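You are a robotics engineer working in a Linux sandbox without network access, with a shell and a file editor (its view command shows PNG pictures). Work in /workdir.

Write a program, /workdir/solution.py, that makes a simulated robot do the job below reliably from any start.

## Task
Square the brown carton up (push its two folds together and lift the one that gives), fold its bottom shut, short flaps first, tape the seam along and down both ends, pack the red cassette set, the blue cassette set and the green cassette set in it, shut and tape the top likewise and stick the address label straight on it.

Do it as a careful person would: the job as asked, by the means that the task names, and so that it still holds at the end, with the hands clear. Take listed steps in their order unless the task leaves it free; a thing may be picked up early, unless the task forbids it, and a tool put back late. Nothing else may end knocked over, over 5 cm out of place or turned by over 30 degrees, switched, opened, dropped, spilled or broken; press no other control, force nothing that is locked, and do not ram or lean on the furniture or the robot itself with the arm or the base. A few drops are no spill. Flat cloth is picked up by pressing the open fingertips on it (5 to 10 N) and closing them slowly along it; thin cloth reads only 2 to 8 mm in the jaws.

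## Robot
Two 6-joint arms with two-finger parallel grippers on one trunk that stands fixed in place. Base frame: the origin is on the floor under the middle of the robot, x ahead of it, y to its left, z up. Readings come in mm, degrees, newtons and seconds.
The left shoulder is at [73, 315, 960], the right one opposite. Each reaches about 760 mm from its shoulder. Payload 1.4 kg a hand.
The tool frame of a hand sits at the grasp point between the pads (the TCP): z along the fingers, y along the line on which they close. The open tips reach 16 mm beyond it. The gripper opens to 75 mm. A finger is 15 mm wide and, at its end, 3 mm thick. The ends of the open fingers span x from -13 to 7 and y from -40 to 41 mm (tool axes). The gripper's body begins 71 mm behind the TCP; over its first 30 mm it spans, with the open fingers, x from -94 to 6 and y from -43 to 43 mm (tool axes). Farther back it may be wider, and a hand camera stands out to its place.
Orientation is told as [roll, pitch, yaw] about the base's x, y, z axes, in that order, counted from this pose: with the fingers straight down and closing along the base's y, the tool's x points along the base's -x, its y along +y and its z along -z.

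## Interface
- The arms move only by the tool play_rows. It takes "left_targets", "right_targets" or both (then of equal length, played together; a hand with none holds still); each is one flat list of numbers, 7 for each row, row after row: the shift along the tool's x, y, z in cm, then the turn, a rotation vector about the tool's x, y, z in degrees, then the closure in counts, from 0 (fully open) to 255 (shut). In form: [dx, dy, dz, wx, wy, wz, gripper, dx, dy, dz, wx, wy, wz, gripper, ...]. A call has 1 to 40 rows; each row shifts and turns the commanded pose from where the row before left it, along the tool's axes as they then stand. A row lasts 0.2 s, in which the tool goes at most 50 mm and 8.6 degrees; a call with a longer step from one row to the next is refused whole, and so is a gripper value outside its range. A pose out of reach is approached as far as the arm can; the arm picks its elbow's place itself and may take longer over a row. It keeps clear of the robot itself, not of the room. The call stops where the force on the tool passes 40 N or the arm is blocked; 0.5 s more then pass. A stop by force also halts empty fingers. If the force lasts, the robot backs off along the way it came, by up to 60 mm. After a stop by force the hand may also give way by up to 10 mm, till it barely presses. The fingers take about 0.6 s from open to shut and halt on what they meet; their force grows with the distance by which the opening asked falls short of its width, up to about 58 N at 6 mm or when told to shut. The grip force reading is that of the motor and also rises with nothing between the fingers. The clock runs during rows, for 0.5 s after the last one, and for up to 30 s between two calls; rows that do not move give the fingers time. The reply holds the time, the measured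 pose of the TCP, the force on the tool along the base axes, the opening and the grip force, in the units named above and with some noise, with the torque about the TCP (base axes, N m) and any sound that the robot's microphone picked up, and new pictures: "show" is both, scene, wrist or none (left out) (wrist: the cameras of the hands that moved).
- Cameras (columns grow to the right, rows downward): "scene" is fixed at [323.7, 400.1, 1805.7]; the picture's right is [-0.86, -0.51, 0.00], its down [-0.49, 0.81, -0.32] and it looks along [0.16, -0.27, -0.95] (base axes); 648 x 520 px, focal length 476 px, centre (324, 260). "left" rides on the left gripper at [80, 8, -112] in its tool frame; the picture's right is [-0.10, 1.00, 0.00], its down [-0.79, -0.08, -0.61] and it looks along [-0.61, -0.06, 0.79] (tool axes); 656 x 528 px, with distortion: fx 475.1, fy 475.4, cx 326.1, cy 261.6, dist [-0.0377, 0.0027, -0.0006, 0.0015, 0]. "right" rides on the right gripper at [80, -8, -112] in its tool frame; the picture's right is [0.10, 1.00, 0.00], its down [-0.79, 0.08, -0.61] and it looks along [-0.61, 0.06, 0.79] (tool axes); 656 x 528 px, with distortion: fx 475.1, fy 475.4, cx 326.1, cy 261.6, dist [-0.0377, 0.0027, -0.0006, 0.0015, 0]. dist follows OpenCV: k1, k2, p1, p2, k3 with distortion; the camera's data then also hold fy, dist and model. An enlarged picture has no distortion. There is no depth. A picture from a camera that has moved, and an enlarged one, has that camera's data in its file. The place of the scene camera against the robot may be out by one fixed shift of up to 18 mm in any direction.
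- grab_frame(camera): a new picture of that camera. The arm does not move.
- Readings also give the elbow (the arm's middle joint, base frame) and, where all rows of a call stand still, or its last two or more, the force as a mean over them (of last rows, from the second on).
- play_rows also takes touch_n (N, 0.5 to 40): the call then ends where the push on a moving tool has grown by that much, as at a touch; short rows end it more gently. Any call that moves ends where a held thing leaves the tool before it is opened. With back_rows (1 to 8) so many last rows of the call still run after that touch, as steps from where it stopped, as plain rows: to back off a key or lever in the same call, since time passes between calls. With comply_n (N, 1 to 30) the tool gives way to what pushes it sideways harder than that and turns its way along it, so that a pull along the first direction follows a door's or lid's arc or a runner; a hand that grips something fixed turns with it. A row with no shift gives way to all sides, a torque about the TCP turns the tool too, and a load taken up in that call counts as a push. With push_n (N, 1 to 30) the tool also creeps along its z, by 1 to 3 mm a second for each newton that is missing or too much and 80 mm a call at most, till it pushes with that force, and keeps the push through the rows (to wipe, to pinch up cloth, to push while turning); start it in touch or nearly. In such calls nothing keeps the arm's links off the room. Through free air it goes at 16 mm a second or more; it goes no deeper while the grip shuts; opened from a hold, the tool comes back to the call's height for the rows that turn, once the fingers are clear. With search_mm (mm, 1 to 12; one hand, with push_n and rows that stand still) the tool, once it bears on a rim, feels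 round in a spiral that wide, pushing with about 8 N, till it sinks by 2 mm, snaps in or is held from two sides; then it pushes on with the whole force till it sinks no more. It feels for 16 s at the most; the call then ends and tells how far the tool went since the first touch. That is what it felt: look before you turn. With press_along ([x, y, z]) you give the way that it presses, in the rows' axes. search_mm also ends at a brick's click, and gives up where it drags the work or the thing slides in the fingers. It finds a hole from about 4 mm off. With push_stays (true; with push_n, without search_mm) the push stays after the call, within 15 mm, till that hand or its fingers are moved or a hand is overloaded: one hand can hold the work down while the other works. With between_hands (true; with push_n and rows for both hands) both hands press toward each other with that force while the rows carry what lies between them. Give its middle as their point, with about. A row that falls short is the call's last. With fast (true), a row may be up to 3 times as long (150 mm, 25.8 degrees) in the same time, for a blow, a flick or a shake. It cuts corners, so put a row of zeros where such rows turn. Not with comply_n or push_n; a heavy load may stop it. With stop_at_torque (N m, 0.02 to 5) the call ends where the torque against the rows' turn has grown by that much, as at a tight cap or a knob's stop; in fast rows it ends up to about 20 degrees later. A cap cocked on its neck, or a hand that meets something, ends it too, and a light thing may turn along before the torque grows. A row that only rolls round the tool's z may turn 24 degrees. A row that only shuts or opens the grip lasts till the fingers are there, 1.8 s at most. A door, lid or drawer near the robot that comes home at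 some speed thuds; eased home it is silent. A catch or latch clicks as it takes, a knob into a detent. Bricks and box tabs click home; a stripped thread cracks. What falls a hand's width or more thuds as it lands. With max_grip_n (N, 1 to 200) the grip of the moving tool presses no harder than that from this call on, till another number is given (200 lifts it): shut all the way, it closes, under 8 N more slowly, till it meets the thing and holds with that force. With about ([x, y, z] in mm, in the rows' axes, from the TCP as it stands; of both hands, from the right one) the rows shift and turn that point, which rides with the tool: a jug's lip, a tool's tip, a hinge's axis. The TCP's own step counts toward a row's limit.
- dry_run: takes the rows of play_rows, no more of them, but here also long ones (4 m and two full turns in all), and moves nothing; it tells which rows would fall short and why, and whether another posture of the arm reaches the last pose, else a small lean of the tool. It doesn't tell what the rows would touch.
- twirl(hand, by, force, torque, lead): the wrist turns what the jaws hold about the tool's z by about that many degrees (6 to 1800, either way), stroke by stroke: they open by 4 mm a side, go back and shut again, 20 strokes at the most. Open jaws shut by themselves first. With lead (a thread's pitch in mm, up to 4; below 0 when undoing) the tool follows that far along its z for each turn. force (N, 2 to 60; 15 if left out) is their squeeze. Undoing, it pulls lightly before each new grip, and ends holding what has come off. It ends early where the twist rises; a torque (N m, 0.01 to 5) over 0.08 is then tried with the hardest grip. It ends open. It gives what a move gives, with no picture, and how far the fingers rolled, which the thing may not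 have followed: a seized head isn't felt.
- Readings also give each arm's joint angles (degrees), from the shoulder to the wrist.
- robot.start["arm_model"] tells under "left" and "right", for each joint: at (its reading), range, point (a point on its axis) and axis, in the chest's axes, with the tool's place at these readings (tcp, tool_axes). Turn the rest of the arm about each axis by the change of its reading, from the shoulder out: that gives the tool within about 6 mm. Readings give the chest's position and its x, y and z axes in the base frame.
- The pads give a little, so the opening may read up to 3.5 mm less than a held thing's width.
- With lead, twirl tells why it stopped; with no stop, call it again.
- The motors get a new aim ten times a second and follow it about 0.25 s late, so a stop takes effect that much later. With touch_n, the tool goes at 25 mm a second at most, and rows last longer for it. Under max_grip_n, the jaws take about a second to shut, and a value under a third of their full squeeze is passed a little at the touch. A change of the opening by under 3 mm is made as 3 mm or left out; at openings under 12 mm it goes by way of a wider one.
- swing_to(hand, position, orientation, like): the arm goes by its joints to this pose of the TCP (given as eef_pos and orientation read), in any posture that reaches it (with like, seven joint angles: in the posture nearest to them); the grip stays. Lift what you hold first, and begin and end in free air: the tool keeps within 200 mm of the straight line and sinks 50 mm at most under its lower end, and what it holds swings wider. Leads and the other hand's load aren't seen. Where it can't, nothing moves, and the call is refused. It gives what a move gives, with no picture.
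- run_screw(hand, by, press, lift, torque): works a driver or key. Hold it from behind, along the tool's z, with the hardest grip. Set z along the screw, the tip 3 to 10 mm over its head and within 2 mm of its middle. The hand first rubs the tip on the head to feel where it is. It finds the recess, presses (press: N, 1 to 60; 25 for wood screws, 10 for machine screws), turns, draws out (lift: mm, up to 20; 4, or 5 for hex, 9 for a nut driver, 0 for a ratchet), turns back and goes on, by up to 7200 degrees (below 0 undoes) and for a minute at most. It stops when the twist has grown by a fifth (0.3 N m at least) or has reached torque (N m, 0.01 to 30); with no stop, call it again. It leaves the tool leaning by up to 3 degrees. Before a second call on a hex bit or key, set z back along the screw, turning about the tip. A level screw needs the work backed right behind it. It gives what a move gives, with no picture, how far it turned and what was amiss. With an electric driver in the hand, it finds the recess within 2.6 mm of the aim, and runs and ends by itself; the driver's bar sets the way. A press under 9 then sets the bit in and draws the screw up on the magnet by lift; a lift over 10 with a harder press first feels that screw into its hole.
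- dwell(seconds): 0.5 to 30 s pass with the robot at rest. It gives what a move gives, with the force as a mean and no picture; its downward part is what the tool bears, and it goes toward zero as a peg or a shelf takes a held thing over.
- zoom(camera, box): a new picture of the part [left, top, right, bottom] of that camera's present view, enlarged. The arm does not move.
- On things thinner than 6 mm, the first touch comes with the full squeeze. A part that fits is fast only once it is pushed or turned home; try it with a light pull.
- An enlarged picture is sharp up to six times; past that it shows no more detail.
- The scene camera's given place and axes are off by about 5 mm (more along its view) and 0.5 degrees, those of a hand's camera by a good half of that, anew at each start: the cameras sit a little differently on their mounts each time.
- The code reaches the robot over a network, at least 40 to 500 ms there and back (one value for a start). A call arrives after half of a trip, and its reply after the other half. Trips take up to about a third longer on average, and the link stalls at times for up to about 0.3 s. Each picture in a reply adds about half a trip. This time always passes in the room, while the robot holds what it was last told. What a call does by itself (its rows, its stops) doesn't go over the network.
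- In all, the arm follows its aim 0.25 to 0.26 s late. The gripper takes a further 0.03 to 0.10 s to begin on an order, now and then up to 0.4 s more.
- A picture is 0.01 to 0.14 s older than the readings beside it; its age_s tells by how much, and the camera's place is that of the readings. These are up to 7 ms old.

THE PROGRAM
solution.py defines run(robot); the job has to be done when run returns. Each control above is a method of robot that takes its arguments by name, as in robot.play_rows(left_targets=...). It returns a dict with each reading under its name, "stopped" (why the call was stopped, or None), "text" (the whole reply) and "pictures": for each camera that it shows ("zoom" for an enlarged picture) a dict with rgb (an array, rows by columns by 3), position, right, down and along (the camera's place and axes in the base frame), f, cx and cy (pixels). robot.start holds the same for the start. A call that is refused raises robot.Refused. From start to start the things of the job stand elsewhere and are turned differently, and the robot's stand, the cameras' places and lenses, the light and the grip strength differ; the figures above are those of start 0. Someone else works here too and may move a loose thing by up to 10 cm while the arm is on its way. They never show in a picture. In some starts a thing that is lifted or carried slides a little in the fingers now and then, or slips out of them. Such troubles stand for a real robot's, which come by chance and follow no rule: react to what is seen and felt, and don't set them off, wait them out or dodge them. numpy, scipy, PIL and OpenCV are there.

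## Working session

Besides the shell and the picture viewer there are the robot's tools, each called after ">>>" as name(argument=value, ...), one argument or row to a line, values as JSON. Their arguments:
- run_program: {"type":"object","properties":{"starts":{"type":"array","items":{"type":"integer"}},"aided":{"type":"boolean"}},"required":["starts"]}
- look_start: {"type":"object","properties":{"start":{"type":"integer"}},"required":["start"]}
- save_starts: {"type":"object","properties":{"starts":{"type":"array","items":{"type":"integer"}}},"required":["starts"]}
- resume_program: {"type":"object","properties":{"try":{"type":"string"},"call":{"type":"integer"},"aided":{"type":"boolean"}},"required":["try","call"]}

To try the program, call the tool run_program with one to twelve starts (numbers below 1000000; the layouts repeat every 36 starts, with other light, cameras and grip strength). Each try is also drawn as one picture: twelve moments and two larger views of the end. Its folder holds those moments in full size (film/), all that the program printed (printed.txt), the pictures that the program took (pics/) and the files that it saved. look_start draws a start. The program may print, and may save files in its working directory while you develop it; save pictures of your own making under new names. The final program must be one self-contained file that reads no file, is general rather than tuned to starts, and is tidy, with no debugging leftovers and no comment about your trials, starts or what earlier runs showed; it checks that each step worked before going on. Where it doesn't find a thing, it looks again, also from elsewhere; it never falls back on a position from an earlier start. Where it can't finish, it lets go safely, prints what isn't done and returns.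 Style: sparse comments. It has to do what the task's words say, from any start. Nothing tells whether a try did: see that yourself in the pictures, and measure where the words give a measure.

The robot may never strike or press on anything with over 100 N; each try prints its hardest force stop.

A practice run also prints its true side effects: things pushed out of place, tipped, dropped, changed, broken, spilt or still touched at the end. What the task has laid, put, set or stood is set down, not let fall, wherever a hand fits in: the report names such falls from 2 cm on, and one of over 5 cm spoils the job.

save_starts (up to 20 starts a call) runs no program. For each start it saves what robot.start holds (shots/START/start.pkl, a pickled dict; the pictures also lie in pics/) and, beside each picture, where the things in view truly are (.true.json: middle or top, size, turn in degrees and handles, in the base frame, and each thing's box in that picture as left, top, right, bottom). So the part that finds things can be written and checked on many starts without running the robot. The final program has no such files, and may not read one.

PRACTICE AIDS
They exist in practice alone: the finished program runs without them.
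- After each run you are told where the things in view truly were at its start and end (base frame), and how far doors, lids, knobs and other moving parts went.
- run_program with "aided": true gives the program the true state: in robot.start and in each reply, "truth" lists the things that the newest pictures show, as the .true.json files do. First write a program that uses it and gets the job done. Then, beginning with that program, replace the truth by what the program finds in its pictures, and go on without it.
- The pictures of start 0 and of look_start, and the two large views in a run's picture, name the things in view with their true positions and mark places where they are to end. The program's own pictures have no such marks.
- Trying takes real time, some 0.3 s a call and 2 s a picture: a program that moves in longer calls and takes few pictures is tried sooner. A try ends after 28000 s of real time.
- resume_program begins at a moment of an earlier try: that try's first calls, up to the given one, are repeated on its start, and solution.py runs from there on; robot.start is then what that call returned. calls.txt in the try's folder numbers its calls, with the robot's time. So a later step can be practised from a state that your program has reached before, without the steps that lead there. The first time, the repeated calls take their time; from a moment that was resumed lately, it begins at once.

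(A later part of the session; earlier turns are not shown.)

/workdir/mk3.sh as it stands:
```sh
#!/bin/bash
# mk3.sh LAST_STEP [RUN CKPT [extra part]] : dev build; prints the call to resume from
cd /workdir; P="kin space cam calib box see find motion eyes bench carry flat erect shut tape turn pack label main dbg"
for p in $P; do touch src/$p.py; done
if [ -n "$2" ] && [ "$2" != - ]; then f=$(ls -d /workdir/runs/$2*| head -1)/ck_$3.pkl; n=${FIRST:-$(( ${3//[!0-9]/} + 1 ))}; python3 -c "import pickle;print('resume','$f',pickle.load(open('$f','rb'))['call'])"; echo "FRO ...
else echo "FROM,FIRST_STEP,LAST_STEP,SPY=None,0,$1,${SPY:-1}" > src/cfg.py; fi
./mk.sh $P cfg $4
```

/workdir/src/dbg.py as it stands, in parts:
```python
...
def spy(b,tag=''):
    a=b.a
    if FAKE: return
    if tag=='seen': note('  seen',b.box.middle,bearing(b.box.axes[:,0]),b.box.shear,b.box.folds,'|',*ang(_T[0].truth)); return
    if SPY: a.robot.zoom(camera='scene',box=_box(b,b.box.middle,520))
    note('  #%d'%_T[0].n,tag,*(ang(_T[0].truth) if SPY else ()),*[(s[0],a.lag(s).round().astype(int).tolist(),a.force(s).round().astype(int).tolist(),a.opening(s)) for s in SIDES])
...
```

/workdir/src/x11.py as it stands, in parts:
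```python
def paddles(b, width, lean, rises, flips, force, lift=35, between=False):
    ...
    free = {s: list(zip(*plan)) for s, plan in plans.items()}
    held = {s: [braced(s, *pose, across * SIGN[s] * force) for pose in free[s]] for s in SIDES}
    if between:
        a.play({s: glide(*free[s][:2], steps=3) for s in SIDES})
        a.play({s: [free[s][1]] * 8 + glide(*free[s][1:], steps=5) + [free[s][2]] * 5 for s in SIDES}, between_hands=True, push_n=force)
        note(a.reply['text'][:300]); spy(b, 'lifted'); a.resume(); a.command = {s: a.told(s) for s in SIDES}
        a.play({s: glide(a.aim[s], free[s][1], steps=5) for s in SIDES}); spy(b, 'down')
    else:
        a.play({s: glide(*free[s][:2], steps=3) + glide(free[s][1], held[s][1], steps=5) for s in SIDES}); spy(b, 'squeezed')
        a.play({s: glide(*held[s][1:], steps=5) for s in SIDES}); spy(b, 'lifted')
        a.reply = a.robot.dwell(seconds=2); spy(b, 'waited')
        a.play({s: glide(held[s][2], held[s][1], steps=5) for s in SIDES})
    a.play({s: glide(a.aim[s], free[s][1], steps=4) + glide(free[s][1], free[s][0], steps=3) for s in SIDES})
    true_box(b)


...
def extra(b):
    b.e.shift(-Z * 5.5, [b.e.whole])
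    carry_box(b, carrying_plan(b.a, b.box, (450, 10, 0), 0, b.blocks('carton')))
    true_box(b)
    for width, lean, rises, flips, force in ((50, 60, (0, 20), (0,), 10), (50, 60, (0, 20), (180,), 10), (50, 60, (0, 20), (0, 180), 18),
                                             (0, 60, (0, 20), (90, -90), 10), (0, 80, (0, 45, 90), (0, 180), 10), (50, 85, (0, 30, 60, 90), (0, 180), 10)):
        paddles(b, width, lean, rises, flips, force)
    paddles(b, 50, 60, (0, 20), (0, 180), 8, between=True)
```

```bash
cd /workdir && cat src/turn.py src/dbg.py src/main.py src/pack.py
```

```text
PACKING_PLACE = 415, 115, 0


def lowest(box):
    """How far the carton's middle lies over its lowest point."""
    body = box.body()
    return np.abs(body.axes[2]) @ body.size / 2 + (box.middle - body.middle)[2] - 1


def carrying_plan(a, box, goal, pitch, blocks):
    """Open hands on both long walls raise the carton's near side by pitch and set it down at goal (x, y, yaw).

    Returns the score, each hand's path, the carton's turns along it and the carton at its end."""
    across, t = box.axes[:, 1], np.r_[0, np.linspace(0, 1, 25), 1]
    on, checked = np.clip(1.3 * t - 0.15, 0, 1), np.r_[0, 1:26:4, 26]
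    turns = rot(Z, wrap(goal[2] + 90 - bearing(across)) * on) @ rot(across, pitch * on)
    middles = box.middle + np.outer(on, vec(*goal[:2], 0) - box.middle)
    middles[:, 2] = TABLE + vec(*(lowest(box.but(axes=R @ box.axes)) for R in turns)) + np.minimum(16, 110 * np.minimum(t, 1 - t))
    slabs = Block(middles[checked, None], turns[checked] @ box.axes, (LENGTH + 8, WIDTH + 8, 250))
    ahead, spans, plans = np.cross(across, Z), WIDTH / 2 + np.r_[32, np.full(25, 7), 32], {}
    lean, rise, flip = np.array(list(itertools.product(range(35, 66, 10), range(-20, 91, 10), (1, -1))), float).T[..., None]
    for side in SIDES:
        inward = across * SIGN[side]
        fingers = inward * sin(lean) + cos(lean) * (ahead * sin(rise) - Z * cos(rise))
        grips = np.array([frame(z, y) for z, y in zip(fingers, flip * (ahead * cos(rise) + Z * sin(rise)))])
        Rs = turns @ grips[:, None]
        ps = middles - turns @ inward * spans[:, None] - Rs @ TIP
        plans[side] = a.score(side, ps[:, checked], Rs[:, checked], 50, blocks, [slabs], other=False), ps, Rs
    return *a.pair(plans, (50, 50), 15), turns, box.but(middle=middles[-1], axes=turns[-1] @ box.axes)


def carry_box(b, plan, squeeze=10):
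    """Carries the carton between both hands as planned and finds it again."""
    a, (score, plans, turns, end) = b.a, plan
    note('carry', score, b.box.middle, end.middle, [Rs[0][:, 2] for _, Rs in plans.values()])
    inward = {s: turns @ b.box.axes[:, 1] * SIGN[s] for s in SIDES}
    a.closure = dict.fromkeys(SIDES, counts(50))
    a.travel_both({s: (ps[0], Rs[0]) for s, (ps, Rs) in plans.items()}, parts(b))
    if b.box_moved():
        b.see_box((12, 6, 0.5, 2))
        return
    free = {s: list(zip(*plan)) for s, plan in plans.items()}
    held = {s: [braced(s, *pose, n * squeeze) for pose, n in zip(free[s], inward[s])][1:-1] for s in SIDES}
    a.play({s: glide(*free[s][:2], steps=3) + glide(free[s][1], held[s][0], steps=5) for s in SIDES})
    note('span', (a.point('left') - b.box.middle) @ b.box.axes, (a.point('right') - b.box.middle) @ b.box.axes)
    spy(b, 'squeezed')
    a.play({s: path[:13] for s, path in held.items()})
    spy(b, 'half')
    a.play({s: path[13:] + [(path[-1][0] - Z * 3, path[-1][1])] * 2 for s, path in held.items()})
    spy(b, 'carried')
    a.play({s: glide(a.aim[s], free[s][-2], steps=4) + glide(*free[s][-2:], steps=3) for s in SIDES})
    unturned = b.box.but(middle=vec(*end.middle[:2], b.box.middle[2]))
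    b.set_box(end)
    b.see_box((10, 5, 0.5, 3), [unturned])


def place_of(box):
    return vec(*box.middle[:2], bearing(box.axes[:, 0]))


def bring_box(b, spot):
    """Moves the standing carton to the spot."""
    for _ in range(4):
        if at_spot(b.box, spot):
            return
        carry_box(b, carrying_plan(b.a, b.box, place_of(spot), 0, b.blocks('carton')))


def best_carry(b, goals, pitch, suits):
    """The plan to the first of the goals that the arms manage well and that suits what follows, else the best."""
    blocks, best = b.blocks('carton'), (-np.inf, None)
    for goal in goals:
        plan = carrying_plan(b.a, b.box, goal, pitch, blocks)
        rim = outline(Block((*goal[:2], TABLE + 30), goal[2], np.abs(rot(Z, -goal[2]) @ plan[3].axes) @ (LENGTH, WIDTH, DEPTH)))
        score = min(plan[0], inside(b.table, rim).min() + 35, gap(rim, blocks[1:]) - 30)
        if score > best[0]:
            best = max(best, (min(score, suits(plan[3])), plan), key=lambda option: option[0])
        if best[0] > 4:
            break
    note('best', best[0])
    return best[1]


def turn_over(b):
    """Turns the carton onto its taped bottom in two quarter turns."""
    a, box = b.a, b.box
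    b.set_box(Carton(box.middle, box.axes * (-1, 1, -1), 180 - box.shear, box.under[[1, 0, 2, 3]], box.folds[[1, 0, 2, 3]]))
    blocks = b.blocks('carton', *ORDER)
    packable = lambda end: min(packing_score(a, end, blocks) + 2, carrying_plan(a, end, place_of(b.top_spot), 0, blocks)[0])
    for _ in range(5):
        if b.box.axes[2, 2] > 0.5:
            return
        best, suits = (PACKING_PLACE, packable) if b.box.axes[2, 2] > -0.5 else ((450, 40, 0), lambda end: 9)
        goals = np.add(best, sorted(itertools.product((0, -15, 15, 30), (0, -30, 30, -60), (0, -8, 8)), key=lambda d: norm(d * vec(1, 0.7, 3))))
        carry_box(b, best_carry(b, goals, 90, suits))
    raise Trouble('the carton does not get turned over')
np.set_printoptions(precision=1,suppress=True,linewidth=200)
import pickle,copy,time,traceback
_log=open('log.txt','w')
def fmt(x):
    if isinstance(x,(float,np.floating)): return '%.1f'%x
    if isinstance(x,np.ndarray): return np.array2string(x,precision=2 if np.abs(x).max(initial=0)<1.01 else 1,suppress_small=True).replace('\n','')
    if isinstance(x,(list,tuple)): return '('+' '.join(map(fmt,x))+')'
    if isinstance(x,dict): return ' '.join(f'{k}={fmt(v)}' for k,v in x.items())
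    return str(x)
def note(*a): print(*map(fmt,a),file=_log,flush=True)
FAKE=False; SUPPORT=[0]; _B=[None]; _T=[None]
class Tap:
    def __init__(s,r,n=0): s.r,s.n,s.truth,s.last=r,n,[],None; _T[0]=s
    def __getattr__(s,n):
        f=getattr(s.r,n)
        if n in('start','Refused'): return f
        def g(**k):
            s.n+=1; r=f(**k)
            if r.get('pictures'): s.truth=r.get('truth',[])
            h=[l for l in r.get('text','').split('\n') if l.startswith('heard')]
            if h: note('   call',s.n,*h)
            return r
        return g
def ang(T):
    d={t['name'].replace('brown carton ',''):t['now'] for t in T if 'now' in t}
    w=[v if k[0] in 'lr' else 180-v for k,v in d.items() if 'wall' in k]
    f=' '.join(k[0].upper()+k.split()[1][0]+':%d'%round(v) for k,v in sorted(d.items(),key=lambda kv:kv[0].split()[1]+kv[0]) if 'flap' in k and abs(v)>=1)
    c={t['name'][13:]:t for t in T if t['name'].startswith('brown carton')}
    mid=[np.add(c[p]['centre'],c[q]['centre'])/2 for p,q in(('','back wall'),('left wall','right wall')) if p in c and q in c]
    return 'W',w[0] if w else None,f,mid[:1] or [t['centre'] for k,t in c.items() if k==''],[(t['yaw'],t['tilt']) for k,t in c.items() if k=='']
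def spy(b,tag=''):
    a=b.a
    if FAKE: return
    if tag=='seen': note('  seen',b.box.middle,bearing(b.box.axes[:,0]),b.box.shear,b.box.folds,'|',*ang(_T[0].truth)); return
    if SPY: a.robot.zoom(camera='scene',box=_box(b,b.box.middle,520))
    note('  #%d'%_T[0].n,tag,*(ang(_T[0].truth) if SPY else ()),*[(s[0],a.lag(s).round().astype(int).tolist(),a.force(s).round().astype(int).tolist(),a.opening(s)) for s in SIDES])
def gspy(b,grip,tag=''):
    if FAKE: return
    a=b.a; p,R=a.pose('right'); G=R@grip[1].T; p=p-G@grip[0]; box=b.box; loc=lambda p,m,A:((p-m)@A-vec(0,0,49.5)).round().astype(int).tolist(); out=[]
    if SPY:
        a.robot.zoom(camera='scene',box=_box(b,(box.middle+p)/2,600)); t=thing('red tape gun'); W=ang(_T[0].truth)
        if t and W[3] and W[4]:
            d=t[0]['tilt']-np.degrees(np.arccos(G[2,2])); GT=rot(np.cross(Z,G[:,2]),d)@G; yaw=bearing(box.axes[:,0]); yaw+=wrap(W[4][0][0]-yaw,180)
            out=['true',loc(np.array(t[0]['centre'])+GT@ROLLER,W[3][0],rot(Z,yaw)),'dtilt',d,W[2],W[3][0],W[4][0][0]]
    note('  #%d'%_T[0].n,tag,'roller',loc(p,box.middle,box.axes),*out,'F',(a.force('right')@box.axes).round(),(a.force('left')@box.axes).round(),a.opening('right'))
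def _box(b,middle,size):
    w=b.e.whole; full=vec(*w.rgb.shape[1::-1]); half=full/2*np.clip(size*w.K[0,0]/norm(middle-w.p)/full[1],1/6,.99); c=np.clip(w.project(middle),half,full-half)
    return [int(v) for v in(*(c-half),*(c+half))]
def thing(name): return [t for t in _T[0].truth if t['name']==name]
_view0=Eyes.view
def _view(self,source,picture):
    v=_view0(self,source,picture); v.truth=_T[0].truth; v.t=self.a.reply['time']; v.n=_T[0].n; v.cal=dict(FOOT),dict(ZERO),copy.deepcopy(self.error),dict(self.white)
    if not FAKE:
        with open('views.pkl','ab') as f: pickle.dump({k:(cv2.imencode('.jpg',x,[1,97])[1] if k=='rgb' else x) for k,x in vars(v).items() if k not in('masks','free')},f)
    return v
Eyes.view=_view
def enc(x):
    if isinstance(x,(Block,Carton,View)): return ('@',type(x).__name__,{k:v for k,v in vars(x).items() if k not in('masks','free','truth','cal')})
    if isinstance(x,dict): return {k:enc(v) for k,v in x.items()}
    return x
def dec(x):
    if isinstance(x,tuple) and len(x)==3 and isinstance(x[0],str) and x[0]=='@':
        o=object.__new__(globals()[x[1]]); vars(o).update(x[2]); return o
    if isinstance(x,dict): return {k:dec(v) for k,v in x.items()}
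    return x
def save(b,name):
    if FAKE: return
    st=dict(b={k:v for k,v in vars(b).items() if k not in('a','e')},a={k:v for k,v in vars(b.a).items() if k not in('robot','reply')},
            e={k:v for k,v in vars(b.e).items() if k not in('a','robot')},FOOT=dict(FOOT),ZERO=dict(ZERO),reply={k:v for k,v in b.a.reply.items() if k!='pictures'},call=_T[0].n)
    pickle.dump(enc(st),open(f'ck_{name}.pkl','wb')); note('== checkpoint',name,'call',_T[0].n,'t',b.a.reply['time'],'cpu',time.process_time())
def resumed(robot,path):
    st=dec(pickle.load(open(path,'rb'))); FOOT.update(st['FOOT']); ZERO.update(st['ZERO'])
    if FAKE: robot.put(st['reply'])
    b=object.__new__(Bench); b.a=object.__new__(Arms); b.e=object.__new__(Eyes)
    b.packed=[]; b.top_spot=st['b'].get('packing_spot'); vars(b).update(st['b']); vars(b.a).update(st['a']); vars(b.e).update(st['e'])
    b.a.robot=b.e.robot=Tap(robot,st['call']); b.a.reply=st['reply']; b.e.a=b.a; b.e.place(b.e.whole)
    return b
def run(robot):
    b=_B[0]=resumed(robot,FROM) if FROM else Bench(Tap(robot))
    try:
        for i,(name,step) in enumerate(STEPS):
            if FIRST_STEP<=i<=LAST_STEP:
                note('>>',i,name); step(b); save(b,i)
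        if 'extra' in globals(): extra(b); save(b,'x')
    except Exception:
        note(traceback.format_exc()[-900:])
        if FAKE: raise
def work_spot(b, height, under):
    """Where the standing carton is best folded and taped."""
    a, blocks = b.a, b.blocks('carton', *ORDER)
    places = sorted(itertools.product(range(400, 561, 20), range(-120, 161, 20), range(-60, -14, 5)),
                    key=lambda p: norm(vec(p[0] - 485, p[1] + 50, (p[2] + 40) * 4)))
    best = -np.inf, None
    for x, y, yaw in places:
        box = Carton((x, y, TABLE + height), yaw, under=[under] * 4)
        rim = outline(Block((x, y, TABLE + 30), yaw, box.body().size))
        score = min(inside(b.table, rim).min() - 10, gap(rim, blocks[1:]) - 45, 8)
        for plan, bonus in ((taping_plan, 0), (straddle_plan, 1), (pressing_plan, 1), (first_plan, 2)):
            score = min(score, plan(a, box, blocks)[0] + bonus) if score > best[0] else score
        best = max(best, (score, box), key=lambda option: option[0])
        if score >= 8:
            break
    note('spot', best[0], best[1].middle, bearing(best[1].axes[:, 0]))
    return best[1]


def choose_spots(b):
    b.spot, b.top_spot = work_spot(b, 119, 0), work_spot(b, 50, 90)


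def shut_top(b):
    b.spot = b.top_spot
    bring_box(b, b.spot)
    shut(b)


STEPS = [('find the things', Bench.take_stock), ('find room to work', choose_spots), ('make room', make_room), ('open the carton', open_carton), ('stand it up', stand_up),
         ('square it', square), ('fold the bottom shut', shut), ('tape the bottom', tape),
         ('turn it over', turn_over), ('pack it', pack), ('fold the top shut', shut_top), ('tape the top', tape)]
SLOTS, SHIFTS = (51, 0, -51), (-28, -18, 18, 28)


def slots(box, along):
    """A cassette set standing across the carton, either way round."""
    return [cassette(*box.at(along, 0, 0)[:2], bearing(box.axes[:, 0]) + turn, 5) for turn in (90, -90)]


def packing_score(a, box, blocks):
    grips = cassette_grips(SHIFTS)
    return min(putting_scores(a, slots(box, along)[0], grips, blocks + box.plates()).max() for along in SLOTS)


def in_box(b, colour, views):
    """How many square millimetres of that colour the views show inside the carton."""
    within_walls = b.box.body(False).distance(GROUND + Z * 50) < -6
    return max(np.nansum(plan_of([view], colour, 76, b.box.plates())[within_walls]) * CELL ** 2 for view in views)


def pack(b):
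    a = b.a
    for colour, along in zip(ORDER, SLOTS):
        a.park('right', b.blocks())
        move_cassette(b, colour, slots(b.box, along), b.blocks('carton', *ORDER) + b.box.plates(), SHIFTS, 178)
        del b.things[colour]
        b.packed.append(colour)
        b.see_box((6, 3, 0.5, 3))
        area = in_box(b, colour, [b.e.scene(b.box.middle), b.e.hand('left')])
        note('packed', colour, area, [(t['centre'], t['yaw'], t['tilt']) for t in thing('cassette set')])
        if area < 1000 and not FAKE:
            raise Trouble(f'the {colour} cassette set is not in the carton')
```

```bash
cd /workdir && cat src/motion.py
```

```text
class Trouble(Exception):
    """A step did not work."""


class Blocked(Trouble):
    """An arm was stopped on its way."""


class Slipped(Trouble):
    """A held thing has left the fingers."""


def glide(a, b, speed=30.0, turn=6.0, about=None, steps=None):
    """Poses along the straight way from pose a to pose b; about is the tool point that goes straight."""
    about = np.zeros(3) if about is None else about
    w = rotvec(a[1].T @ b[1])
    pa, pb = a[0] + a[1] @ about, b[0] + b[1] @ about
    far = max(np.linalg.norm(pb - pa), np.linalg.norm(b[0] - a[0]))
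    n = steps or int(max(1, np.ceil(far / speed), np.ceil(np.linalg.norm(w) / turn)))
    path = []
    for t in np.arange(1, n + 1) / n:
        R = a[1] @ from_rotvec(w * t)
        path.append((pa + (pb - pa) * t - R @ about, R))
    return path


def repeated(Rs, count):
    return np.repeat(Rs[:, None], count, 1)


def counts(width):
    return int(np.clip(255 * (1 - width / 75), 0, 255))


class Arms:
    """Keeps the commanded poses of both hands and plays paths on them."""

    def __init__(self, robot):
        self.robot = robot
        self.reply = robot.start
        self.trim = {s: np.zeros(6) for s in SIDES}
        self.weight = {s: None for s in SIDES}
        self.aim = {s: self.pose(s) for s in SIDES}
        self.command = {s: self.told(s) for s in SIDES}
        self.closure = {s: 0 if self.opening(s) > 70 else 255 for s in SIDES}
        self.load = {s: None for s in SIDES}
        self.random = np.random.default_rng(0)
        self.heard = []

    def resume(self):
        """Takes the hands' aims from where they are."""
        self.aim = {s: self.pose(s) for s in SIDES}

    def told(self, side):
        return np.array(self.reply[side + '_eef_pos']), from_rpy(self.reply[side + '_orientation'])

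    def joints(self, side):
        """The true angles of the joints."""
        q = read_joints(side, *self.told(side)) + ZERO[side]
        return q + droop(side, q, self.weight[side])

    def pose(self, side):
        return forward(side, self.joints(side))[:2]

    def opening(self, side):
        return self.reply[side + '_opening']

    def force(self, side):
        return np.array(self.reply.get(side + '_mean force', self.reply[side + '_wrist_force']))

    def borne(self, side, p, R, *closure):
        """The pose to ask for so that the hand with its load comes to (p, R)."""
        q = inverse(side, p, R)[0]
        sag = 0 if self.weight[side] is None else yielding(side, q, *self.weight[side])
        return *read_pose(side, q - droop(side, q, self.weight[side]) - ZERO[side] + sag + self.trim[side]), *closure

    def rows(self, side, path):
        p0, R0 = self.command[side]
        rows = []
        for p, R, *closure in path:
            if closure:
                self.closure[side] = closure[0]
            rows += [*(R0.T @ (p - p0) / 10), *rotvec(R0.T @ R), self.closure[side]]
            p0, R0 = p, R
        return [float(v) for v in rows]

    def refine(self, paths):
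        """Splits the steps that are too long for one row."""
        fine, last = {s: [] for s in paths}, dict(self.command)
        for row in zip(*paths.values()):
            steps = max(len(glide(last[s], pose, 48, 8.3)) for s, pose in zip(paths, row))
            for s, pose in zip(paths, row):
                fine[s] += glide(last[s], pose, steps=steps)[:-1] + [pose]
                last[s] = pose
        return fine

    def play(self, paths, **options):
        """Plays {side: poses} together; returns why it stopped early, or None."""
        count = max(len(p) for p in paths.values())
        paths = {s: list(p) + [p[-1] if p else self.aim[s]] * (count - len(p)) for s, p in paths.items()}
        fine = self.refine({s: [self.borne(s, *pose) for pose in p] for s, p in paths.items()})
        self.heard = []
        for first in range(0, len(next(iter(fine.values()))), 40):
            part = {s: p[first:first + 40] for s, p in fine.items()}
            targets = {s + '_targets': self.rows(s, p) for s, p in part.items()}
            self.reply = self.robot.play_rows(**targets, **options)
            self.heard += re.findall(r'\w+', ' '.join(re.findall('heard:(.*)', self.reply['text'])))
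            short = re.findall(r'short by ([\d.]+) mm and ([\d.]+) degrees', self.reply['text'])
            amiss = 'would meet' in self.reply['text'] or any(float(far) > 6 or float(turn) > 3 for far, turn in short)
            stopped = self.reply['stopped'] or (amiss and 'out of reach')
            for s, p in part.items():
                self.command[s] = self.told(s) if stopped else p[-1][:2]
                self.aim[s] = self.pose(s) if stopped else paths[s][-1][:2]
            if self.reply['stopped']:
                self.command = {s: self.told(s) for s in SIDES}
            if 'out of reach' in self.reply['text']: note('REACH', self.reply['text'].partition('out of reach')[2][:260].replace('\n', ' '))
            if stopped:
                note('STOP', self.reply['time'], self.reply['stopped'])
                if 'left the tool' in stopped:
                    raise Slipped('a thing keeps slipping out of the fingers')
                return stopped
        return None

    def follow(self, side, path, **options):
        """Plays a path through free air, and makes up for it if the arm then stands off its aim."""
        self.trim[side] = np.zeros(6)
        stopped = self.play({side: path}, **options)
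        if not stopped and np.abs(self.posture(side) - self.joints(side)).max() > (1.6 if self.weight[side] is None else 4):
            note('resync', side, self.posture(side) - self.joints(side))
            self.command[side] = self.borne(side, *self.pose(side))
            stopped = self.play({side: path[-1:] * 2})
        return stopped

    def level(self, side):
        """In free air: trims the joints until they read as they are meant to."""
        for _ in range(2):
            self.trim[side] = self.trim[side] + self.posture(side) - self.joints(side)
            self.play({side: [self.aim[side]] * 2})

    def move(self, side, p, R=None, speed=30.0, turn=6.0, about=None, rest=0, **options):
        goal = (np.array(p, float), self.aim[side][1] if R is None else R)
        return self.play({side: glide(self.aim[side], goal, speed, turn, about) + [goal] * rest}, **options)

    def shift(self, side, d, **options):
        return self.move(side, self.aim[side][0] + d, **options)

    def grip(self, side, width, **options):
        self.closure[side] = counts(width)
        self.play({side: [self.aim[side]]}, **options)
        return self.opening(side)

    def hold(self, side, balls, weight=0.0, at=None):
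        """Notes what the hand carries: balls round it, and its weight and where that acts, in the tool's axes."""
        self.load[side], self.weight[side] = balls, (Z * weight, at) if weight else None

    def posture(self, side):
        return inverse(side, *self.aim[side])[0]

    def width(self, side):
        return max(self.opening(side), 75 * (1 - self.closure[side] / 255))

    def balls(self, side):
        return arm_balls(side, self.posture(side), self.width(side), self.load[side])

    def clearance(self, side, q, blocks, other=True):
        balls = arm_balls(side, q, self.width(side), self.load[side])
        clear = np.minimum(gap(balls, blocks), gap(balls[..., 4:, :], ROBOT_BODY))
        return np.minimum(clear, gap_between(balls, self.balls(OTHER[side]))) if other else clear

    def route(self, side, goal, blocks, margin=25.0):
        """Postures from here to the goal between which the joints can turn evenly without a knock."""
        start = self.posture(side)
        ends = np.clip(self.clearance(side, np.array([start, goal]), blocks) - 3, -50, margin)
        tcp = forward(side, np.array([start, goal]))[0]

        def free(a, b):
            q = np.linspace(a, b, int(np.abs(a - b).max() / 2.5) + 2)
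            p = forward(side, q)[0]
            need = np.minimum(margin, (ends + 0.2 * norm(p[:, None] - tcp)).min(-1))
            return (self.clearance(side, q, blocks) >= need).all()

        if free(start, goal):
            return [start, goal]
        trees = [[start]], [[goal]]
        for pose, tree in zip((self.aim[side], forward(side, goal)), trees):
            for d in (Z * 60, Z * 150, pose[1][:, 2] * -80, pose[1][:, 2] * -80 + Z * 80):
                q, room = inverse(side, pose[0] + d, pose[1])
                if room > 1 and free(tree[0][0], q):
                    tree.append([tree[0][0], q])
        pairs = sorted(itertools.product(*trees), key=lambda t: len(t[0]) + len(t[1]))
        for a, b in pairs:
            if free(a[-1], b[-1]):
                return a + b[::-1]
        for attempt in range(400):
            q = (start + goal) / 2 + vec(0, -20, -10, 0, 0, 0) + self.random.normal(0, 12 + attempt / 10, 6)
            q = np.clip(q, LIMITS[:, 0] + 8, LIMITS[:, 1] - 8)
            q[2] = max(q[2], 35)
            if self.clearance(side, q, blocks) < margin or norm(inverse(side, *forward(side, q)[:2])[0] - q) > 1:
                continue
            reached = []
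            for tree in trees:
                branch = next((b for b in tree[:12] if free(b[-1], q)), None)
                if branch is not None:
                    reached.append(branch)
                    tree.append(branch + [q])
            if len(reached) == 2:
                return reached[0] + [q] + reached[1][::-1]
        raise Trouble(f'no free way for the {side} arm')

    def travel_path(self, side, p, R, blocks, speed=42.0, turn=7.5, margin=25.0):
        goal, room = inverse(side, np.array(p, float), R)
        if room < 0 or self.clearance(side, goal, blocks) < -3:
            raise Trouble(f'the {side} arm cannot get to its place')
        stops = self.route(side, goal, blocks, margin)
        q = np.concatenate([np.linspace(a, b, 60) for a, b in zip(stops, stops[1:])])
        ps, Rs, _ = forward(side, q)
        cost = np.maximum.reduce([norm(np.diff(ps, axis=0)) / speed, np.abs(np.diff(q, axis=0)).max(-1) / 12,
                                  norm(rotvec(np.swapaxes(Rs[:-1], 1, 2) @ Rs[1:])) / turn])
        cost = np.concatenate([[0], np.cumsum(cost + 1e-6)])
        at = np.linspace(0, cost[-1], int(cost[-1]) + 2)[1:]
        at = np.insert(at, -1, at[-1] - 0.3 * at[0])
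        return list(zip(*forward(side, np.column_stack([np.interp(at, cost, j) for j in q.T]))[:2]))

    def travel(self, side, p, R, blocks, speed=42.0, turn=7.5, margin=25.0, **options):
        return self.follow(side, self.travel_path(side, p, R, blocks, speed, turn, margin), **options)

    def reach(self, side, p, R, blocks):
        """Travels to a pose, with the other arm parked if it is in the way."""
        try:
            path = self.travel_path(side, p, R, blocks)
        except Trouble:
            self.park(OTHER[side], blocks)
            path = self.travel_path(side, p, R, blocks)
        return self.follow(side, path)

    def score(self, side, p, R, width, blocks, touched=(), other=True, load=None):
        """How good paths (last but one axis of p) are: joint room and clearance, capped where ample."""
        q, room = inverse(side, p, R)
        score = np.minimum(room.min(-1), 15) - 30 * (np.abs(np.diff(q, axis=-2)) > 120).any((-1, -2))
        for part in np.array_split(np.flatnonzero(score > 0), 1 + room.size // 400):
            balls = arm_balls(side, q[part], width, load)
            clear = np.minimum(gap(balls, blocks), gap(balls[..., 4:, :], ROBOT_BODY))
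            clear = np.minimum(clear, gap(arm_balls(side, q[part], width, tips=False), touched) + 6)
            if other:
                clear = np.minimum(clear, gap_between(balls, self.balls(OTHER[side])) - 4)
            score[part] = np.minimum(score[part], clear.min(-1) * 0.75)
        return score

    def pair(self, plans, widths=(0, 0), count=30):
        """Of each hand's (scores, positions, axes), the best two paths on which the arms stay apart, and their score."""
        tops = [np.argsort(-plans[s][0])[:count] for s in SIDES]
        moments = np.unique(np.linspace(0, plans['left'][1].shape[1] - 1, 7).astype(int))
        left, right = (arm_balls(s, inverse(s, *(x[top][:, moments] for x in plans[s][1:]))[0], width)
                       for s, top, width in zip(SIDES, tops, widths))
        apart = np.array([gap_between(balls, right).min(-1) for balls in left])
        scores = [plans[s][0][top] for s, top in zip(SIDES, tops)]
        total = np.minimum(np.minimum.outer(*scores), (apart - 6) / 2)
        best = np.unravel_index(np.argmax(total + 0.05 * np.add.outer(*scores)), total.shape)
        return total[best], {s: (plans[s][1][top[i]], plans[s][2][top[i]]) for s, top, i in zip(SIDES, tops, best)}

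    def lag(self, side, at=TIP):
        (p, R), (aim, axes) = self.pose(side), self.aim[side]
        return aim + axes @ at - p - R @ at

    def feel(self, side, way, far, step=5.0, at=TIP):
        """Creeps along way until the tool's point at stays behind; returns where that point is, or None."""
        free = self.lag(side, at) @ way
        for _ in range(int(np.ceil(far / step))):
            self.shift(side, way * step, speed=step / 2)
            if self.reply['stopped'] or self.lag(side, at) @ way - free > 2.5:
                p, R = self.pose(side)
                return p + R @ at
        return None

    def park(self, side, blocks):
        self.travel(side, *forward(side, vec(-40, -5, 88, 75, 90, 0))[:2], blocks)

    def point(self, side, at=TIP):
        p, R = self.pose(side)
        return p + R @ at

    def settle(self, side, goal, at=TIP, within=0.8, mask=1.0):
        """Corrects the command until the tool's point at reads as goal."""
        for _ in range(4):
            miss = (goal - self.point(side, at)) * mask
            if norm(miss) < within:
                break
            self.shift(side, miss * min(1.0, 8 / norm(miss)), speed=4)

    def travel_both(self, goals, blocks):
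        """Brings both hands to their goals, one after the other, in an order that leaves room."""
        for first in (*SIDES, None):
            if first is None:
                first = 'left'
                self.park('right', blocks)
            home = self.aim[first]
            try:
                path = self.travel_path(first, *goals[first], blocks)
                self.aim[first] = goals[first]
                self.travel_path(OTHER[first], *goals[OTHER[first]], blocks)
            except Trouble:
                continue
            finally:
                self.aim[first] = home
            self.follow(first, path)
            return self.travel(OTHER[first], *goals[OTHER[first]], blocks)
        raise Trouble('the arms cannot both get to their places')
```

```bash
cd /workdir && python3 - <<'E'
s=open('src/x11.py').read()
i=s.index("    for width, lean, rises, flips, force in")
s=s[:i]+'''    for width, lean, rises, flips, force in ((50, 66, (45,), (0,), 10), (50, 66, (45,), (180,), 10), (50, 71, (45,), (0,), 10), (50, 71, (45,), (180,), 10),
                                             (50, 76, (45,), (0,), 10), (50, 76, (45,), (180,), 10), (50, 80, (45,), (0,), 10), (50, 80, (45,), (180,), 10), (50, 60, (60,), (0, 180), 10)):
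        paddles(b, width, lean, rises, flips, force)
'''
s=s.replace("        a.reply = a.robot.dwell(seconds=2); spy(b, 'waited')\n","").replace("; spy(b, 'squeezed')","")
open('src/x11.py','w').write(s)
E
./mk3.sh 7 068 7 x11; cat src/kin.py src/space.py src/box.py
```

```text
resume /workdir/runs/068_start13/ck_7.pkl 451
import itertools
import re

import cv2
import numpy as np
from scipy import linalg, ndimage, sparse
from scipy.optimize import least_squares
from scipy.spatial.transform import Rotation as Rot

X, Y, Z = np.eye(3)
SIDES = ('left', 'right')
OTHER = {'left': 'right', 'right': 'left'}
SIGN = {'left': -1.0, 'right': 1.0}
DOWN = np.diag([-1.0, 1.0, -1.0])
AHEAD = np.array([[0, 0, 1.0], [0, 1, 0], [-1, 0, 0]])
LIMITS = np.array([[-148, 173], [-88, 118], [2, 175], [-88, 88], [2, 178], [-118, 118]], float)
UPPER, FORE, FORE_ANGLE = 264.0, np.hypot(245, 60), np.arctan2(60, 245)
TIP = np.array([0, 0, 16.0])
TABLE = 740.0
STIFFNESS = np.array([360, 400, 400, 14, 13.5, 14])
FLEX = np.array([0, 0.12, 0, 0.42, 0.7, 0.5])
HAND_WEIGHT = 9.0 * Z, np.array([-30, 0, -100.0])
READ_FOOT = {side: np.array([60, -300 * SIGN[side], 960]) for side in SIDES}
FOOT_AXES = Rot.from_euler('y', -0.55, degrees=True).as_matrix()
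# The survey corrects these: where each arm's foot truly is, and the error of each joint's reading.
FOOT = dict(READ_FOOT)
ZERO = {side: np.zeros(6) for side in SIDES}


def vec(*v):
    return np.array(v, float)


def norm(v):
    return np.linalg.norm(v, axis=-1)


def unit(v):
    return np.asarray(v, float) / norm(v)[..., None]


def sin(deg):
    return np.sin(np.radians(deg))


def cos(deg):
    return np.cos(np.radians(deg))


def heading(deg):
    return vec(cos(deg), sin(deg), 0)


def bearing(v):
    return np.degrees(np.arctan2(v[1], v[0]))


def wrap(deg, period=360.0):
    return (deg + period / 2) % period - period / 2


def rot(axis, deg):
    """Rotation matrix, or a stack of them for an array of angles."""
    k = np.cross(np.eye(3), unit(axis))
    deg = np.asarray(deg, float)[..., None, None]
    return np.eye(3) + sin(deg) * k + (1 - cos(deg)) * (k @ k)


def rotvec(R):
    return np.degrees(Rot.from_matrix(R).as_rotvec())


def from_rotvec(w):
    return Rot.from_rotvec(np.radians(w)).as_matrix()


def from_rpy(rpy):
    return Rot.from_euler('xyz', rpy, degrees=True).as_matrix() @ DOWN


def frame(z, y):
    """Tool axes with the fingers along z, closing as nearly as can be along y."""
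    z = unit(z)
    y = unit(y - z * (z @ y))
    return np.column_stack([np.cross(y, z), y, z])


def forward(side, q):
    """TCP, tool axes and the (origin, axes) of upper arm, forearm and wrist, for one or many postures."""
    s, q = SIGN[side], np.moveaxis(np.asarray(q, float), -1, 0)
    R0 = FOOT_AXES @ rot(Z, s * q[0])
    shoulder = FOOT[side] + R0 @ vec(20, 0, 0)
    R1 = R0 @ rot(Y, q[1])
    elbow = shoulder + R1 @ vec(0, 0, UPPER)
    R2 = R1 @ rot(Y, q[2] - 90)
    wrist = elbow + R2 @ vec(245, 0, 60)
    R3 = R2 @ rot(Y, q[3])
    R5 = R3 @ rot(Z, -s * (q[4] - 90)) @ rot(X, s * q[5])
    tcp = wrist + R3 @ vec(74, 0, 0) + R5 @ vec(166.3, 0, -44)
    return tcp, R5 @ AHEAD, ((shoulder, R1), (elbow, R2), (wrist, R3))


def inverse(side, p, R):
    """Joint angles for one or many poses, and the degrees left to the nearest limit."""
    s = SIGN[side]
    x, y, z = np.moveaxis((p - R @ vec(44, 0, 166.3) - FOOT[side]) @ FOOT_AXES, -1, 0)
    azimuth = np.degrees(np.arctan2(y, x))
    M = rot(Z, -azimuth) @ FOOT_AXES.T @ R @ AHEAD.T
    pitch = wrap(np.degrees(np.arctan2(-M[..., 2, 0], M[..., 0, 0])) - 60) + 60
    yaw = np.degrees(np.arcsin(np.clip(M[..., 1, 0], -1, 1)))
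    M = rot(Z, -yaw) @ rot(Y, -pitch) @ M
    roll = np.degrees(np.arctan2(M[..., 2, 1], M[..., 1, 1]))
    r, h = np.hypot(x, y) - 20 - 74 * cos(pitch), z + 74 * sin(pitch)
    d = np.hypot(r, h)
    bend = np.arccos(np.clip((d * d - UPPER ** 2 - FORE ** 2) / (2 * UPPER * FORE), -1, 1))
    lean = np.degrees(np.arctan2(r, h) - np.arctan2(FORE * np.sin(bend), UPPER + FORE * np.cos(bend)))
    elbow = np.degrees(bend + FORE_ANGLE)
    q = np.stack([s * azimuth, lean, elbow, pitch - lean - elbow + 90, 90 - s * yaw, s * roll], -1)
    room = np.minimum(q - ZERO[side] - LIMITS[:, 0], LIMITS[:, 1] + ZERO[side] - q).min(-1)
    return q, np.minimum(room, (UPPER + FORE - d) / 2)


def read_joints(side, p, R):
    """The joints' readings that go with a pose as the robot tells it."""
    return inverse(side, FOOT[side] + FOOT_AXES @ (p - READ_FOOT[side]), FOOT_AXES @ R)[0]


def read_pose(side, q):
    """The pose that the robot tells for these readings of its joints."""
    p, R, _ = forward(side, q)
    return READ_FOOT[side] + (p - FOOT[side]) @ FOOT_AXES, FOOT_AXES.T @ R


def jacobian(side, q):
    """Shift in mm and turn in degrees of the tool for each degree of each joint."""
    p, R, _ = forward(side, np.vstack([q, q + 0.01 * np.eye(6)]))
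    return np.hstack([p[1:] - p[0], rotvec(R[1:] @ R[0].T)]).T / 0.01


def torques(side, q, force, at):
    """The joints' torques with which the tool's point at pushes with force."""
    return jacobian(side, q).T @ np.concatenate([np.degrees(force), np.cross(forward(side, q)[1] @ at, force)]) / 1000


def yielding(side, q, force, at):
    """By how many degrees the soft joints give way under that push."""
    return np.degrees(torques(side, q, force, at) / STIFFNESS)


def droop(side, q, weight=None):
    """What weight bends the joints by beyond their readings."""
    return -FLEX * sum(torques(side, q, *w) for w in (HAND_WEIGHT, weight) if w is not None)


def braced(side, p, R, force, at=TIP):
    """The pose to ask for so that the soft joints hold the tool at (p, R) while its point at pushes with force."""
    q = inverse(side, p, R)[0]
    return forward(side, q + yielding(side, q, force, at))[:2]
# Balls (x, y, z, radius) that cover the arm's links, the hand and one finger.
LINK_BALLS = (
    np.array([(0, 0, z, 42) for z in (70, 135, 200, 264)], float),
    np.array([(x, 0, 60, r) for x, r in ((40, 40), (90, 34), (140, 32), (190, 34), (245, 44))], float),
    np.array([(40, 0, 0, 34), (74, 0, 38, 34), (74, 0, 62, 32)], float))
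HAND_BALLS = np.array([(x, y, -78, 14) for x in (-83, -57, -31, -5) for y in (-31, 0, 31)]
                      + [(-85, 0, -102, 14), (-44, 0, -112, 30), (-44, 0, -140, 30), (-44, 0, -168, 34)]
                      + [(x, 0, -126, 9) for x in (5, 25, 45, 65)] + [(88, 0, -123, 21)], float)
FINGER_BALLS = np.array([(1, 1, 12, 4), (2, 2, -3, 4), (-16, 2, -3, 4), (0, 5, -25, 6), (-16, 5, -25, 6),
                         (-34, 5, -25, 6), (-3, 10, -50, 10), (-27, 10, -50, 10), (-52, 10, -50, 10),
                         (-84, 10, -61, 10)], float)
FINGER_HULL = np.array([(6, 1.5, 14, 1), (-5, 1.5, 14, 1)] + [(x, y, -70, 1) for x in (6, -94) for y in (0, 22)], float)


class Block:
    """A box with its middle, its axes and its full size."""

    def __init__(self, middle, axes, size):
        self.middle, self.size = np.array(middle, float), np.array(size, float)
        self.axes = rot(Z, axes) if np.isscalar(axes) else axes

    def distance(self, points):
        d = np.abs((points - self.middle) @ self.axes) - self.size / 2
        return norm(np.maximum(d, 0)) + np.minimum(d.max(-1), 0)


def place_balls(balls, p, R):
    centres = p[..., None, :] + balls[:, :3] @ np.swapaxes(R, -1, -2)
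    return np.concatenate([centres, np.broadcast_to(balls[:, 3:], centres.shape[:-1] + (1,))], -1)


def arm_balls(side, q, width, load=None, tips=True):
    """Balls round the arm in postures q; without tips the finger ends are left out."""
    p, R, links = forward(side, q)
    finger = FINGER_BALLS[0 if tips else 3:] + vec(0, width / 2, 0, 0)
    hand = [HAND_BALLS, finger, finger * vec(1, -1, 1, 1)] + ([] if load is None else [load])
    parts = [place_balls(b, *link) for b, link in zip(LINK_BALLS, links)]
    return np.concatenate(parts + [place_balls(np.concatenate(hand), p, R)], -2)


def arm_solids(side, q, width, load=None):
    """Groups of balls whose hulls cover the arm, for what it hides from a camera."""
    p, R, links = forward(side, q)
    finger = FINGER_HULL + vec(0, width / 2, 0, 0)
    hand = [HAND_BALLS[:13], HAND_BALLS[13:16], HAND_BALLS[16:], finger, finger * vec(1, -1, 1, 1)] + ([] if load is None else [load])
    return [place_balls(b, *link) for b, link in zip(LINK_BALLS, links)] + [place_balls(b, p, R) for b in hand]


def outline(block, spacing=20.0):
    """Points round a block at its middle height, as balls without size."""
    corners = block.size[:2] / 2 * np.array([(1, 1), (-1, 1), (-1, -1), (1, -1), (1, 1)])
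    rim = np.concatenate([np.linspace(p, q, int(norm(q - p) / spacing) + 1, False) for p, q in zip(corners, corners[1:])])
    return np.pad(block.middle + rim @ block.axes[:, :2].T, ((0, 0), (0, 1)))


def gap(balls, blocks):
    """The least distance between the balls and the blocks."""
    least = np.full(balls.shape[:-2], 1e3)
    for block in blocks:
        least = np.minimum(least, (block.distance(balls[..., :3]) - balls[..., 3]).min(-1))
    return least


def gap_between(a, b):
    """The least distance between two arms; the robot wants more room round the links than round the hands."""
    ra, rb = (c[..., 3] + 9 * (np.arange(c.shape[-2]) < 12) for c in (a, b))
    return (norm(a[..., :, None, :3] - b[..., None, :, :3]) - ra[..., :, None] - rb[..., None, :]).min((-1, -2))


TABLE_TOP = Block((600, 0, TABLE - 50), 0, (1200, 2400, 100))
ROBOT_BODY = [Block((0, 0, 870), 0, (330, 900, 50)), Block((0, 0, 1200), 0, (70, 70, 700)),
              Block((0, 0, 1620), 0, (260, 420, 220))]


def hand(azimuth, tilt, roll=0.0):
    """Tool axes: fingers lean from straight down toward azimuth, then the hand rolls about them."""
    return rot(Z, azimuth) @ rot(Y, -np.asarray(tilt, float)) @ DOWN @ rot(Z, roll)


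def hands(azimuths, tilts, rolls):
    return hand(*np.array(list(itertools.product(azimuths, tilts, rolls)), float).T)


def easel(foot, yaw, width=425.0):
    """The leaning leaflet and its stand; foot is the middle of its lower edge, which runs along yaw."""
    back = np.cross(heading(yaw), Z)
    back *= np.sign(back[0])
    axes = frame(Z * cos(30) + back * sin(30), back)
    return Block(vec(*foot[:2], TABLE) + axes @ vec(0, 60, 140), axes, (width, 125, 325))
LENGTH, WIDTH, DEPTH, FLAP = 200.0, 140.0, 96.0, 72.0
SHORT, LONG = [(0, 1), (0, -1)], [(1, 1), (1, -1)]
FLAPS = SHORT + LONG
CASSETTE = vec(112, 37, 72)


class Carton:
    """The carton: its middle, its axes (along its length, across it, out of the end being worked on),
    the angle between its walls and the angles by which the flaps of that end and of the other are folded in."""

    def __init__(self, middle, axes, shear=90.0, folds=(0, 0, 0, 0), under=(0, 0, 0, 0)):
        self.middle, self.shear = np.array(middle, float), shear
        self.axes = rot(Z, axes) if np.isscalar(axes) else axes
        self.folds, self.under = np.array(folds, float), np.array(under, float)

    def but(self, **changes):
        return Carton(**{**vars(self), **changes})

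    def at(self, *local):
        return self.middle + self.axes @ vec(*local)

    def wall(self, flap):
        """The middle of a wall (axis, sign) and its outward normal."""
        (axis, sign), c, s = flap, cos(self.shear), sin(self.shear)
        out = self.axes @ (Y if axis else vec(s, -c, 0)) * sign
        return self.at(*(vec(c, s, 0) * WIDTH if axis else X * LENGTH) * sign / 2) + 2 * out, out

    def flap_axes(self, flap, angle, end=1):
        """Outward, along the crease and toward the free edge, for a flap folded in by angle."""
        out, up = self.wall(flap)[1], self.axes[:, 2] * end
        crease = np.cross(up, out)
        return rot(crease, -np.asarray(angle, float)) @ np.column_stack([out, crease, up])

    def on_flap(self, flap, angle, radius, along=0.0, off=0.0, end=1):
        hinge = self.wall(flap)[0] + self.axes[:, 2] * (44, 48)[flap[0]] * end
        local = np.stack(np.broadcast_arrays(off, along, radius), -1)[..., None]
        return hinge + (self.flap_axes(flap, angle, end) @ local)[..., 0]

    def flap(self, flap, angle=None, end=1):
        angle = (self.folds if end > 0 else self.under)[FLAPS.index(flap)] if angle is None else angle
        middle = self.on_flap(flap, angle, FLAP / 2, end=end)
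        return Block(middle[..., None, :] if np.ndim(angle) else middle, self.flap_axes(flap, angle, end), (3, (134, 196)[flap[0]], FLAP))

    def walls(self):
        return [Block(self.wall(f)[0], self.flap_axes(f, 0), ((3, WIDTH, 88), (3, LENGTH, DEPTH))[f[0]]) for f in FLAPS]

    def plates(self):
        return self.walls() + [self.flap(f, end=end) for end in (1, -1) for f in FLAPS]

    def body(self, flaps=True):
        """A block round the carton, with or without the flaps of the end being worked on."""
        above, below = (FLAP * max(cos(f.min()), 0.03) for f in (self.folds if flaps else vec(90), self.under))
        size = LENGTH + 8 + WIDTH * abs(cos(self.shear)), WIDTH * sin(self.shear) + 8, DEPTH + above + below
        return Block(self.at(0, 0, (above - below) / 2), self.axes, size)


def lying(x, y, yaw, shear=2.0, lift=0.0):
    """The carton on its front wall, whose middle is at (x, y), with its bottom as the end being worked on."""
    u = heading(yaw)
    middle = vec(x, y, TABLE + lift + 3.7 + WIDTH / 2 * sin(shear)) + u * WIDTH / 2 * cos(shear)
    return Carton(middle, np.column_stack([u, Z, np.cross(u, Z)]), shear)


def cassette(x, y, yaw, lift=0.0):
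    return Block((x, y, TABLE + lift + CASSETTE[2] / 2), yaw, CASSETTE)
```

>>> resume_program(
  try="068_start13",
  call=451,
  aided=true,
)

```text
start 13: the program ran to its end; ended at 885 s after 97 calls; force stops 0; side effects: none; picture: runs/072_start13/film.png
truly, at the start (base frame, mm): brown carton middle [487.0, 71.0, 742.0], turned -88.0 degrees; cassette set middle [334.0, 405.0, 776.0], turned -81.0 degrees; brown carton inside top [444.0, 70.0, 813.0], turned -88.0 degrees; cassette set middle [346.0, 212.0, 776.0], turned 174.0 degrees; cassette set middle [508.0, 344.0, 776.0], turned -116.0 degrees; address label middle [305.0, -424.0, 815.0], turned -71.0 degrees; brown carton back bottom flap middle [408.0, -72.0, 751.0], turned to 0.0 degrees (shut 90.0, open 0.0); brown carton front bottom flap middle [403.0, 68.0, 742.0], turned to 0.0 degrees (shut 90.0, open 0.0); brown carton left bottom flap middle [406.0, 98.0, 748.0], turned to 0.0 degrees (shut 90.0, open 0.0); brown carton back wall middle [492.0, -68.0, 751.0], turned to 178.0 degrees (shut 90.0, open 0.0); brown carton left wall middle [485.0, 102.0, 748.0], turned to 2.0 degrees (shut 90.0, open 0.0); brown carton back top flap middle [576.0, -65.0, 751.0], turned to 0.0 degrees (shut 90.0, open 0.0); brown carton front top flap middle [570.0, 75.0, 742.0], turned to 0.0 degrees (shut 90.0, open 0.0); brown carton left top flap middle [565.0, 105.0, 748.0], turned to 0.0 degrees (shut 90.0, open 0.0); label feeder middle [330.0, -416.0, 777.0], turned -71.0 degrees
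truly, at the end (base frame, mm): brown carton middle [521.0, -70.0, 859.0], turned 1.0 degrees; cassette set middle [334.0, 405.0, 776.0], turned -81.0 degrees; brown carton inside top [520.0, 1.0, 901.0], turned 1.0 degrees; cassette set middle [352.0, 530.0, 776.0], turned -180.0 degrees; cassette set middle [479.0, 456.0, 776.0], turned -90.0 degrees; address label middle [305.0, -424.0, 815.0], turned -71.0 degrees; brown carton back wall middle [521.0, 73.0, 859.0], turned to 90.7 degrees (shut 90.0, open 0.0); brown carton front bottom flap middle [521.0, -35.0, 907.0], turned to 90.1 degrees (shut 90.0, open 0.0); brown carton back bottom flap middle [521.0, 38.0, 907.0], turned to 90.1 degrees (shut 90.0, open 0.0); brown carton front top flap middle [521.0, -70.0, 775.0], turned to 0.5 degrees (shut 90.0, open 0.0); brown carton back top flap middle [521.0, 73.0, 775.0], turned to 0.5 degrees (shut 90.0, open 0.0); brown carton left bottom flap middle [455.0, 0.0, 903.0], turned to 89.8 degrees (shut 90.0, open 0.0); brown carton right bottom flap middle [587.0, 3.0, 903.0], turned to 89.8 degrees (shut 90.0, open 0.0); brown carton left wall middle [419.0, 0.0, 859.0], turned to 89.3 degrees (shut 90.0, open 0.0); brown carton right wall middle [623.0, 3.0, 859.0], turned to 89.3 degrees (shut 90.0, open 0.0); brown carton left top flap middle [419.0, 0.0, 779.0], turned to -0.1 degrees (shut 90.0, open 0.0)
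truly, parts that move: brown carton back bottom flap turns from 90 (shut) to 0 (open) degrees: 0 at the start, 0 to 90.3 on the way, 90.1 at the end; brown carton front bottom flap turns from 90 (shut) to 0 (open) degrees: 0 at the start, 0 to 90.3 on the way, 90.1 at the end; brown carton left bottom flap turns from 90 (shut) to 0 (open) degrees: 0 at the start, 0 to 90 on the way, 89.8 at the end; brown carton back wall turns from 90 (shut) to 0 (open) degrees: 178 at the start, 90.6 to 178 on the way, 90.7 at the end; brown carton left wall turns from 90 (shut) to 0 (open) degrees: 2 at the start, 2 to 89.4 on the way, 89.3 at the end; brown carton back top flap turns from 90 (shut) to 0 (open) degrees: 0 at the start, 0 to 1.5 on the way, 0.5 at the end; brown carton front top flap turns from 90 (shut) to 0 (open) degrees: 0 at the start, 0 to 1.2 on the way, 0.5 at the end; brown carton left top flap turns from 90 (shut) to 0 (open) degrees: 0 at the start, -0.1 to 0 on the way, -0.1 at the end
```

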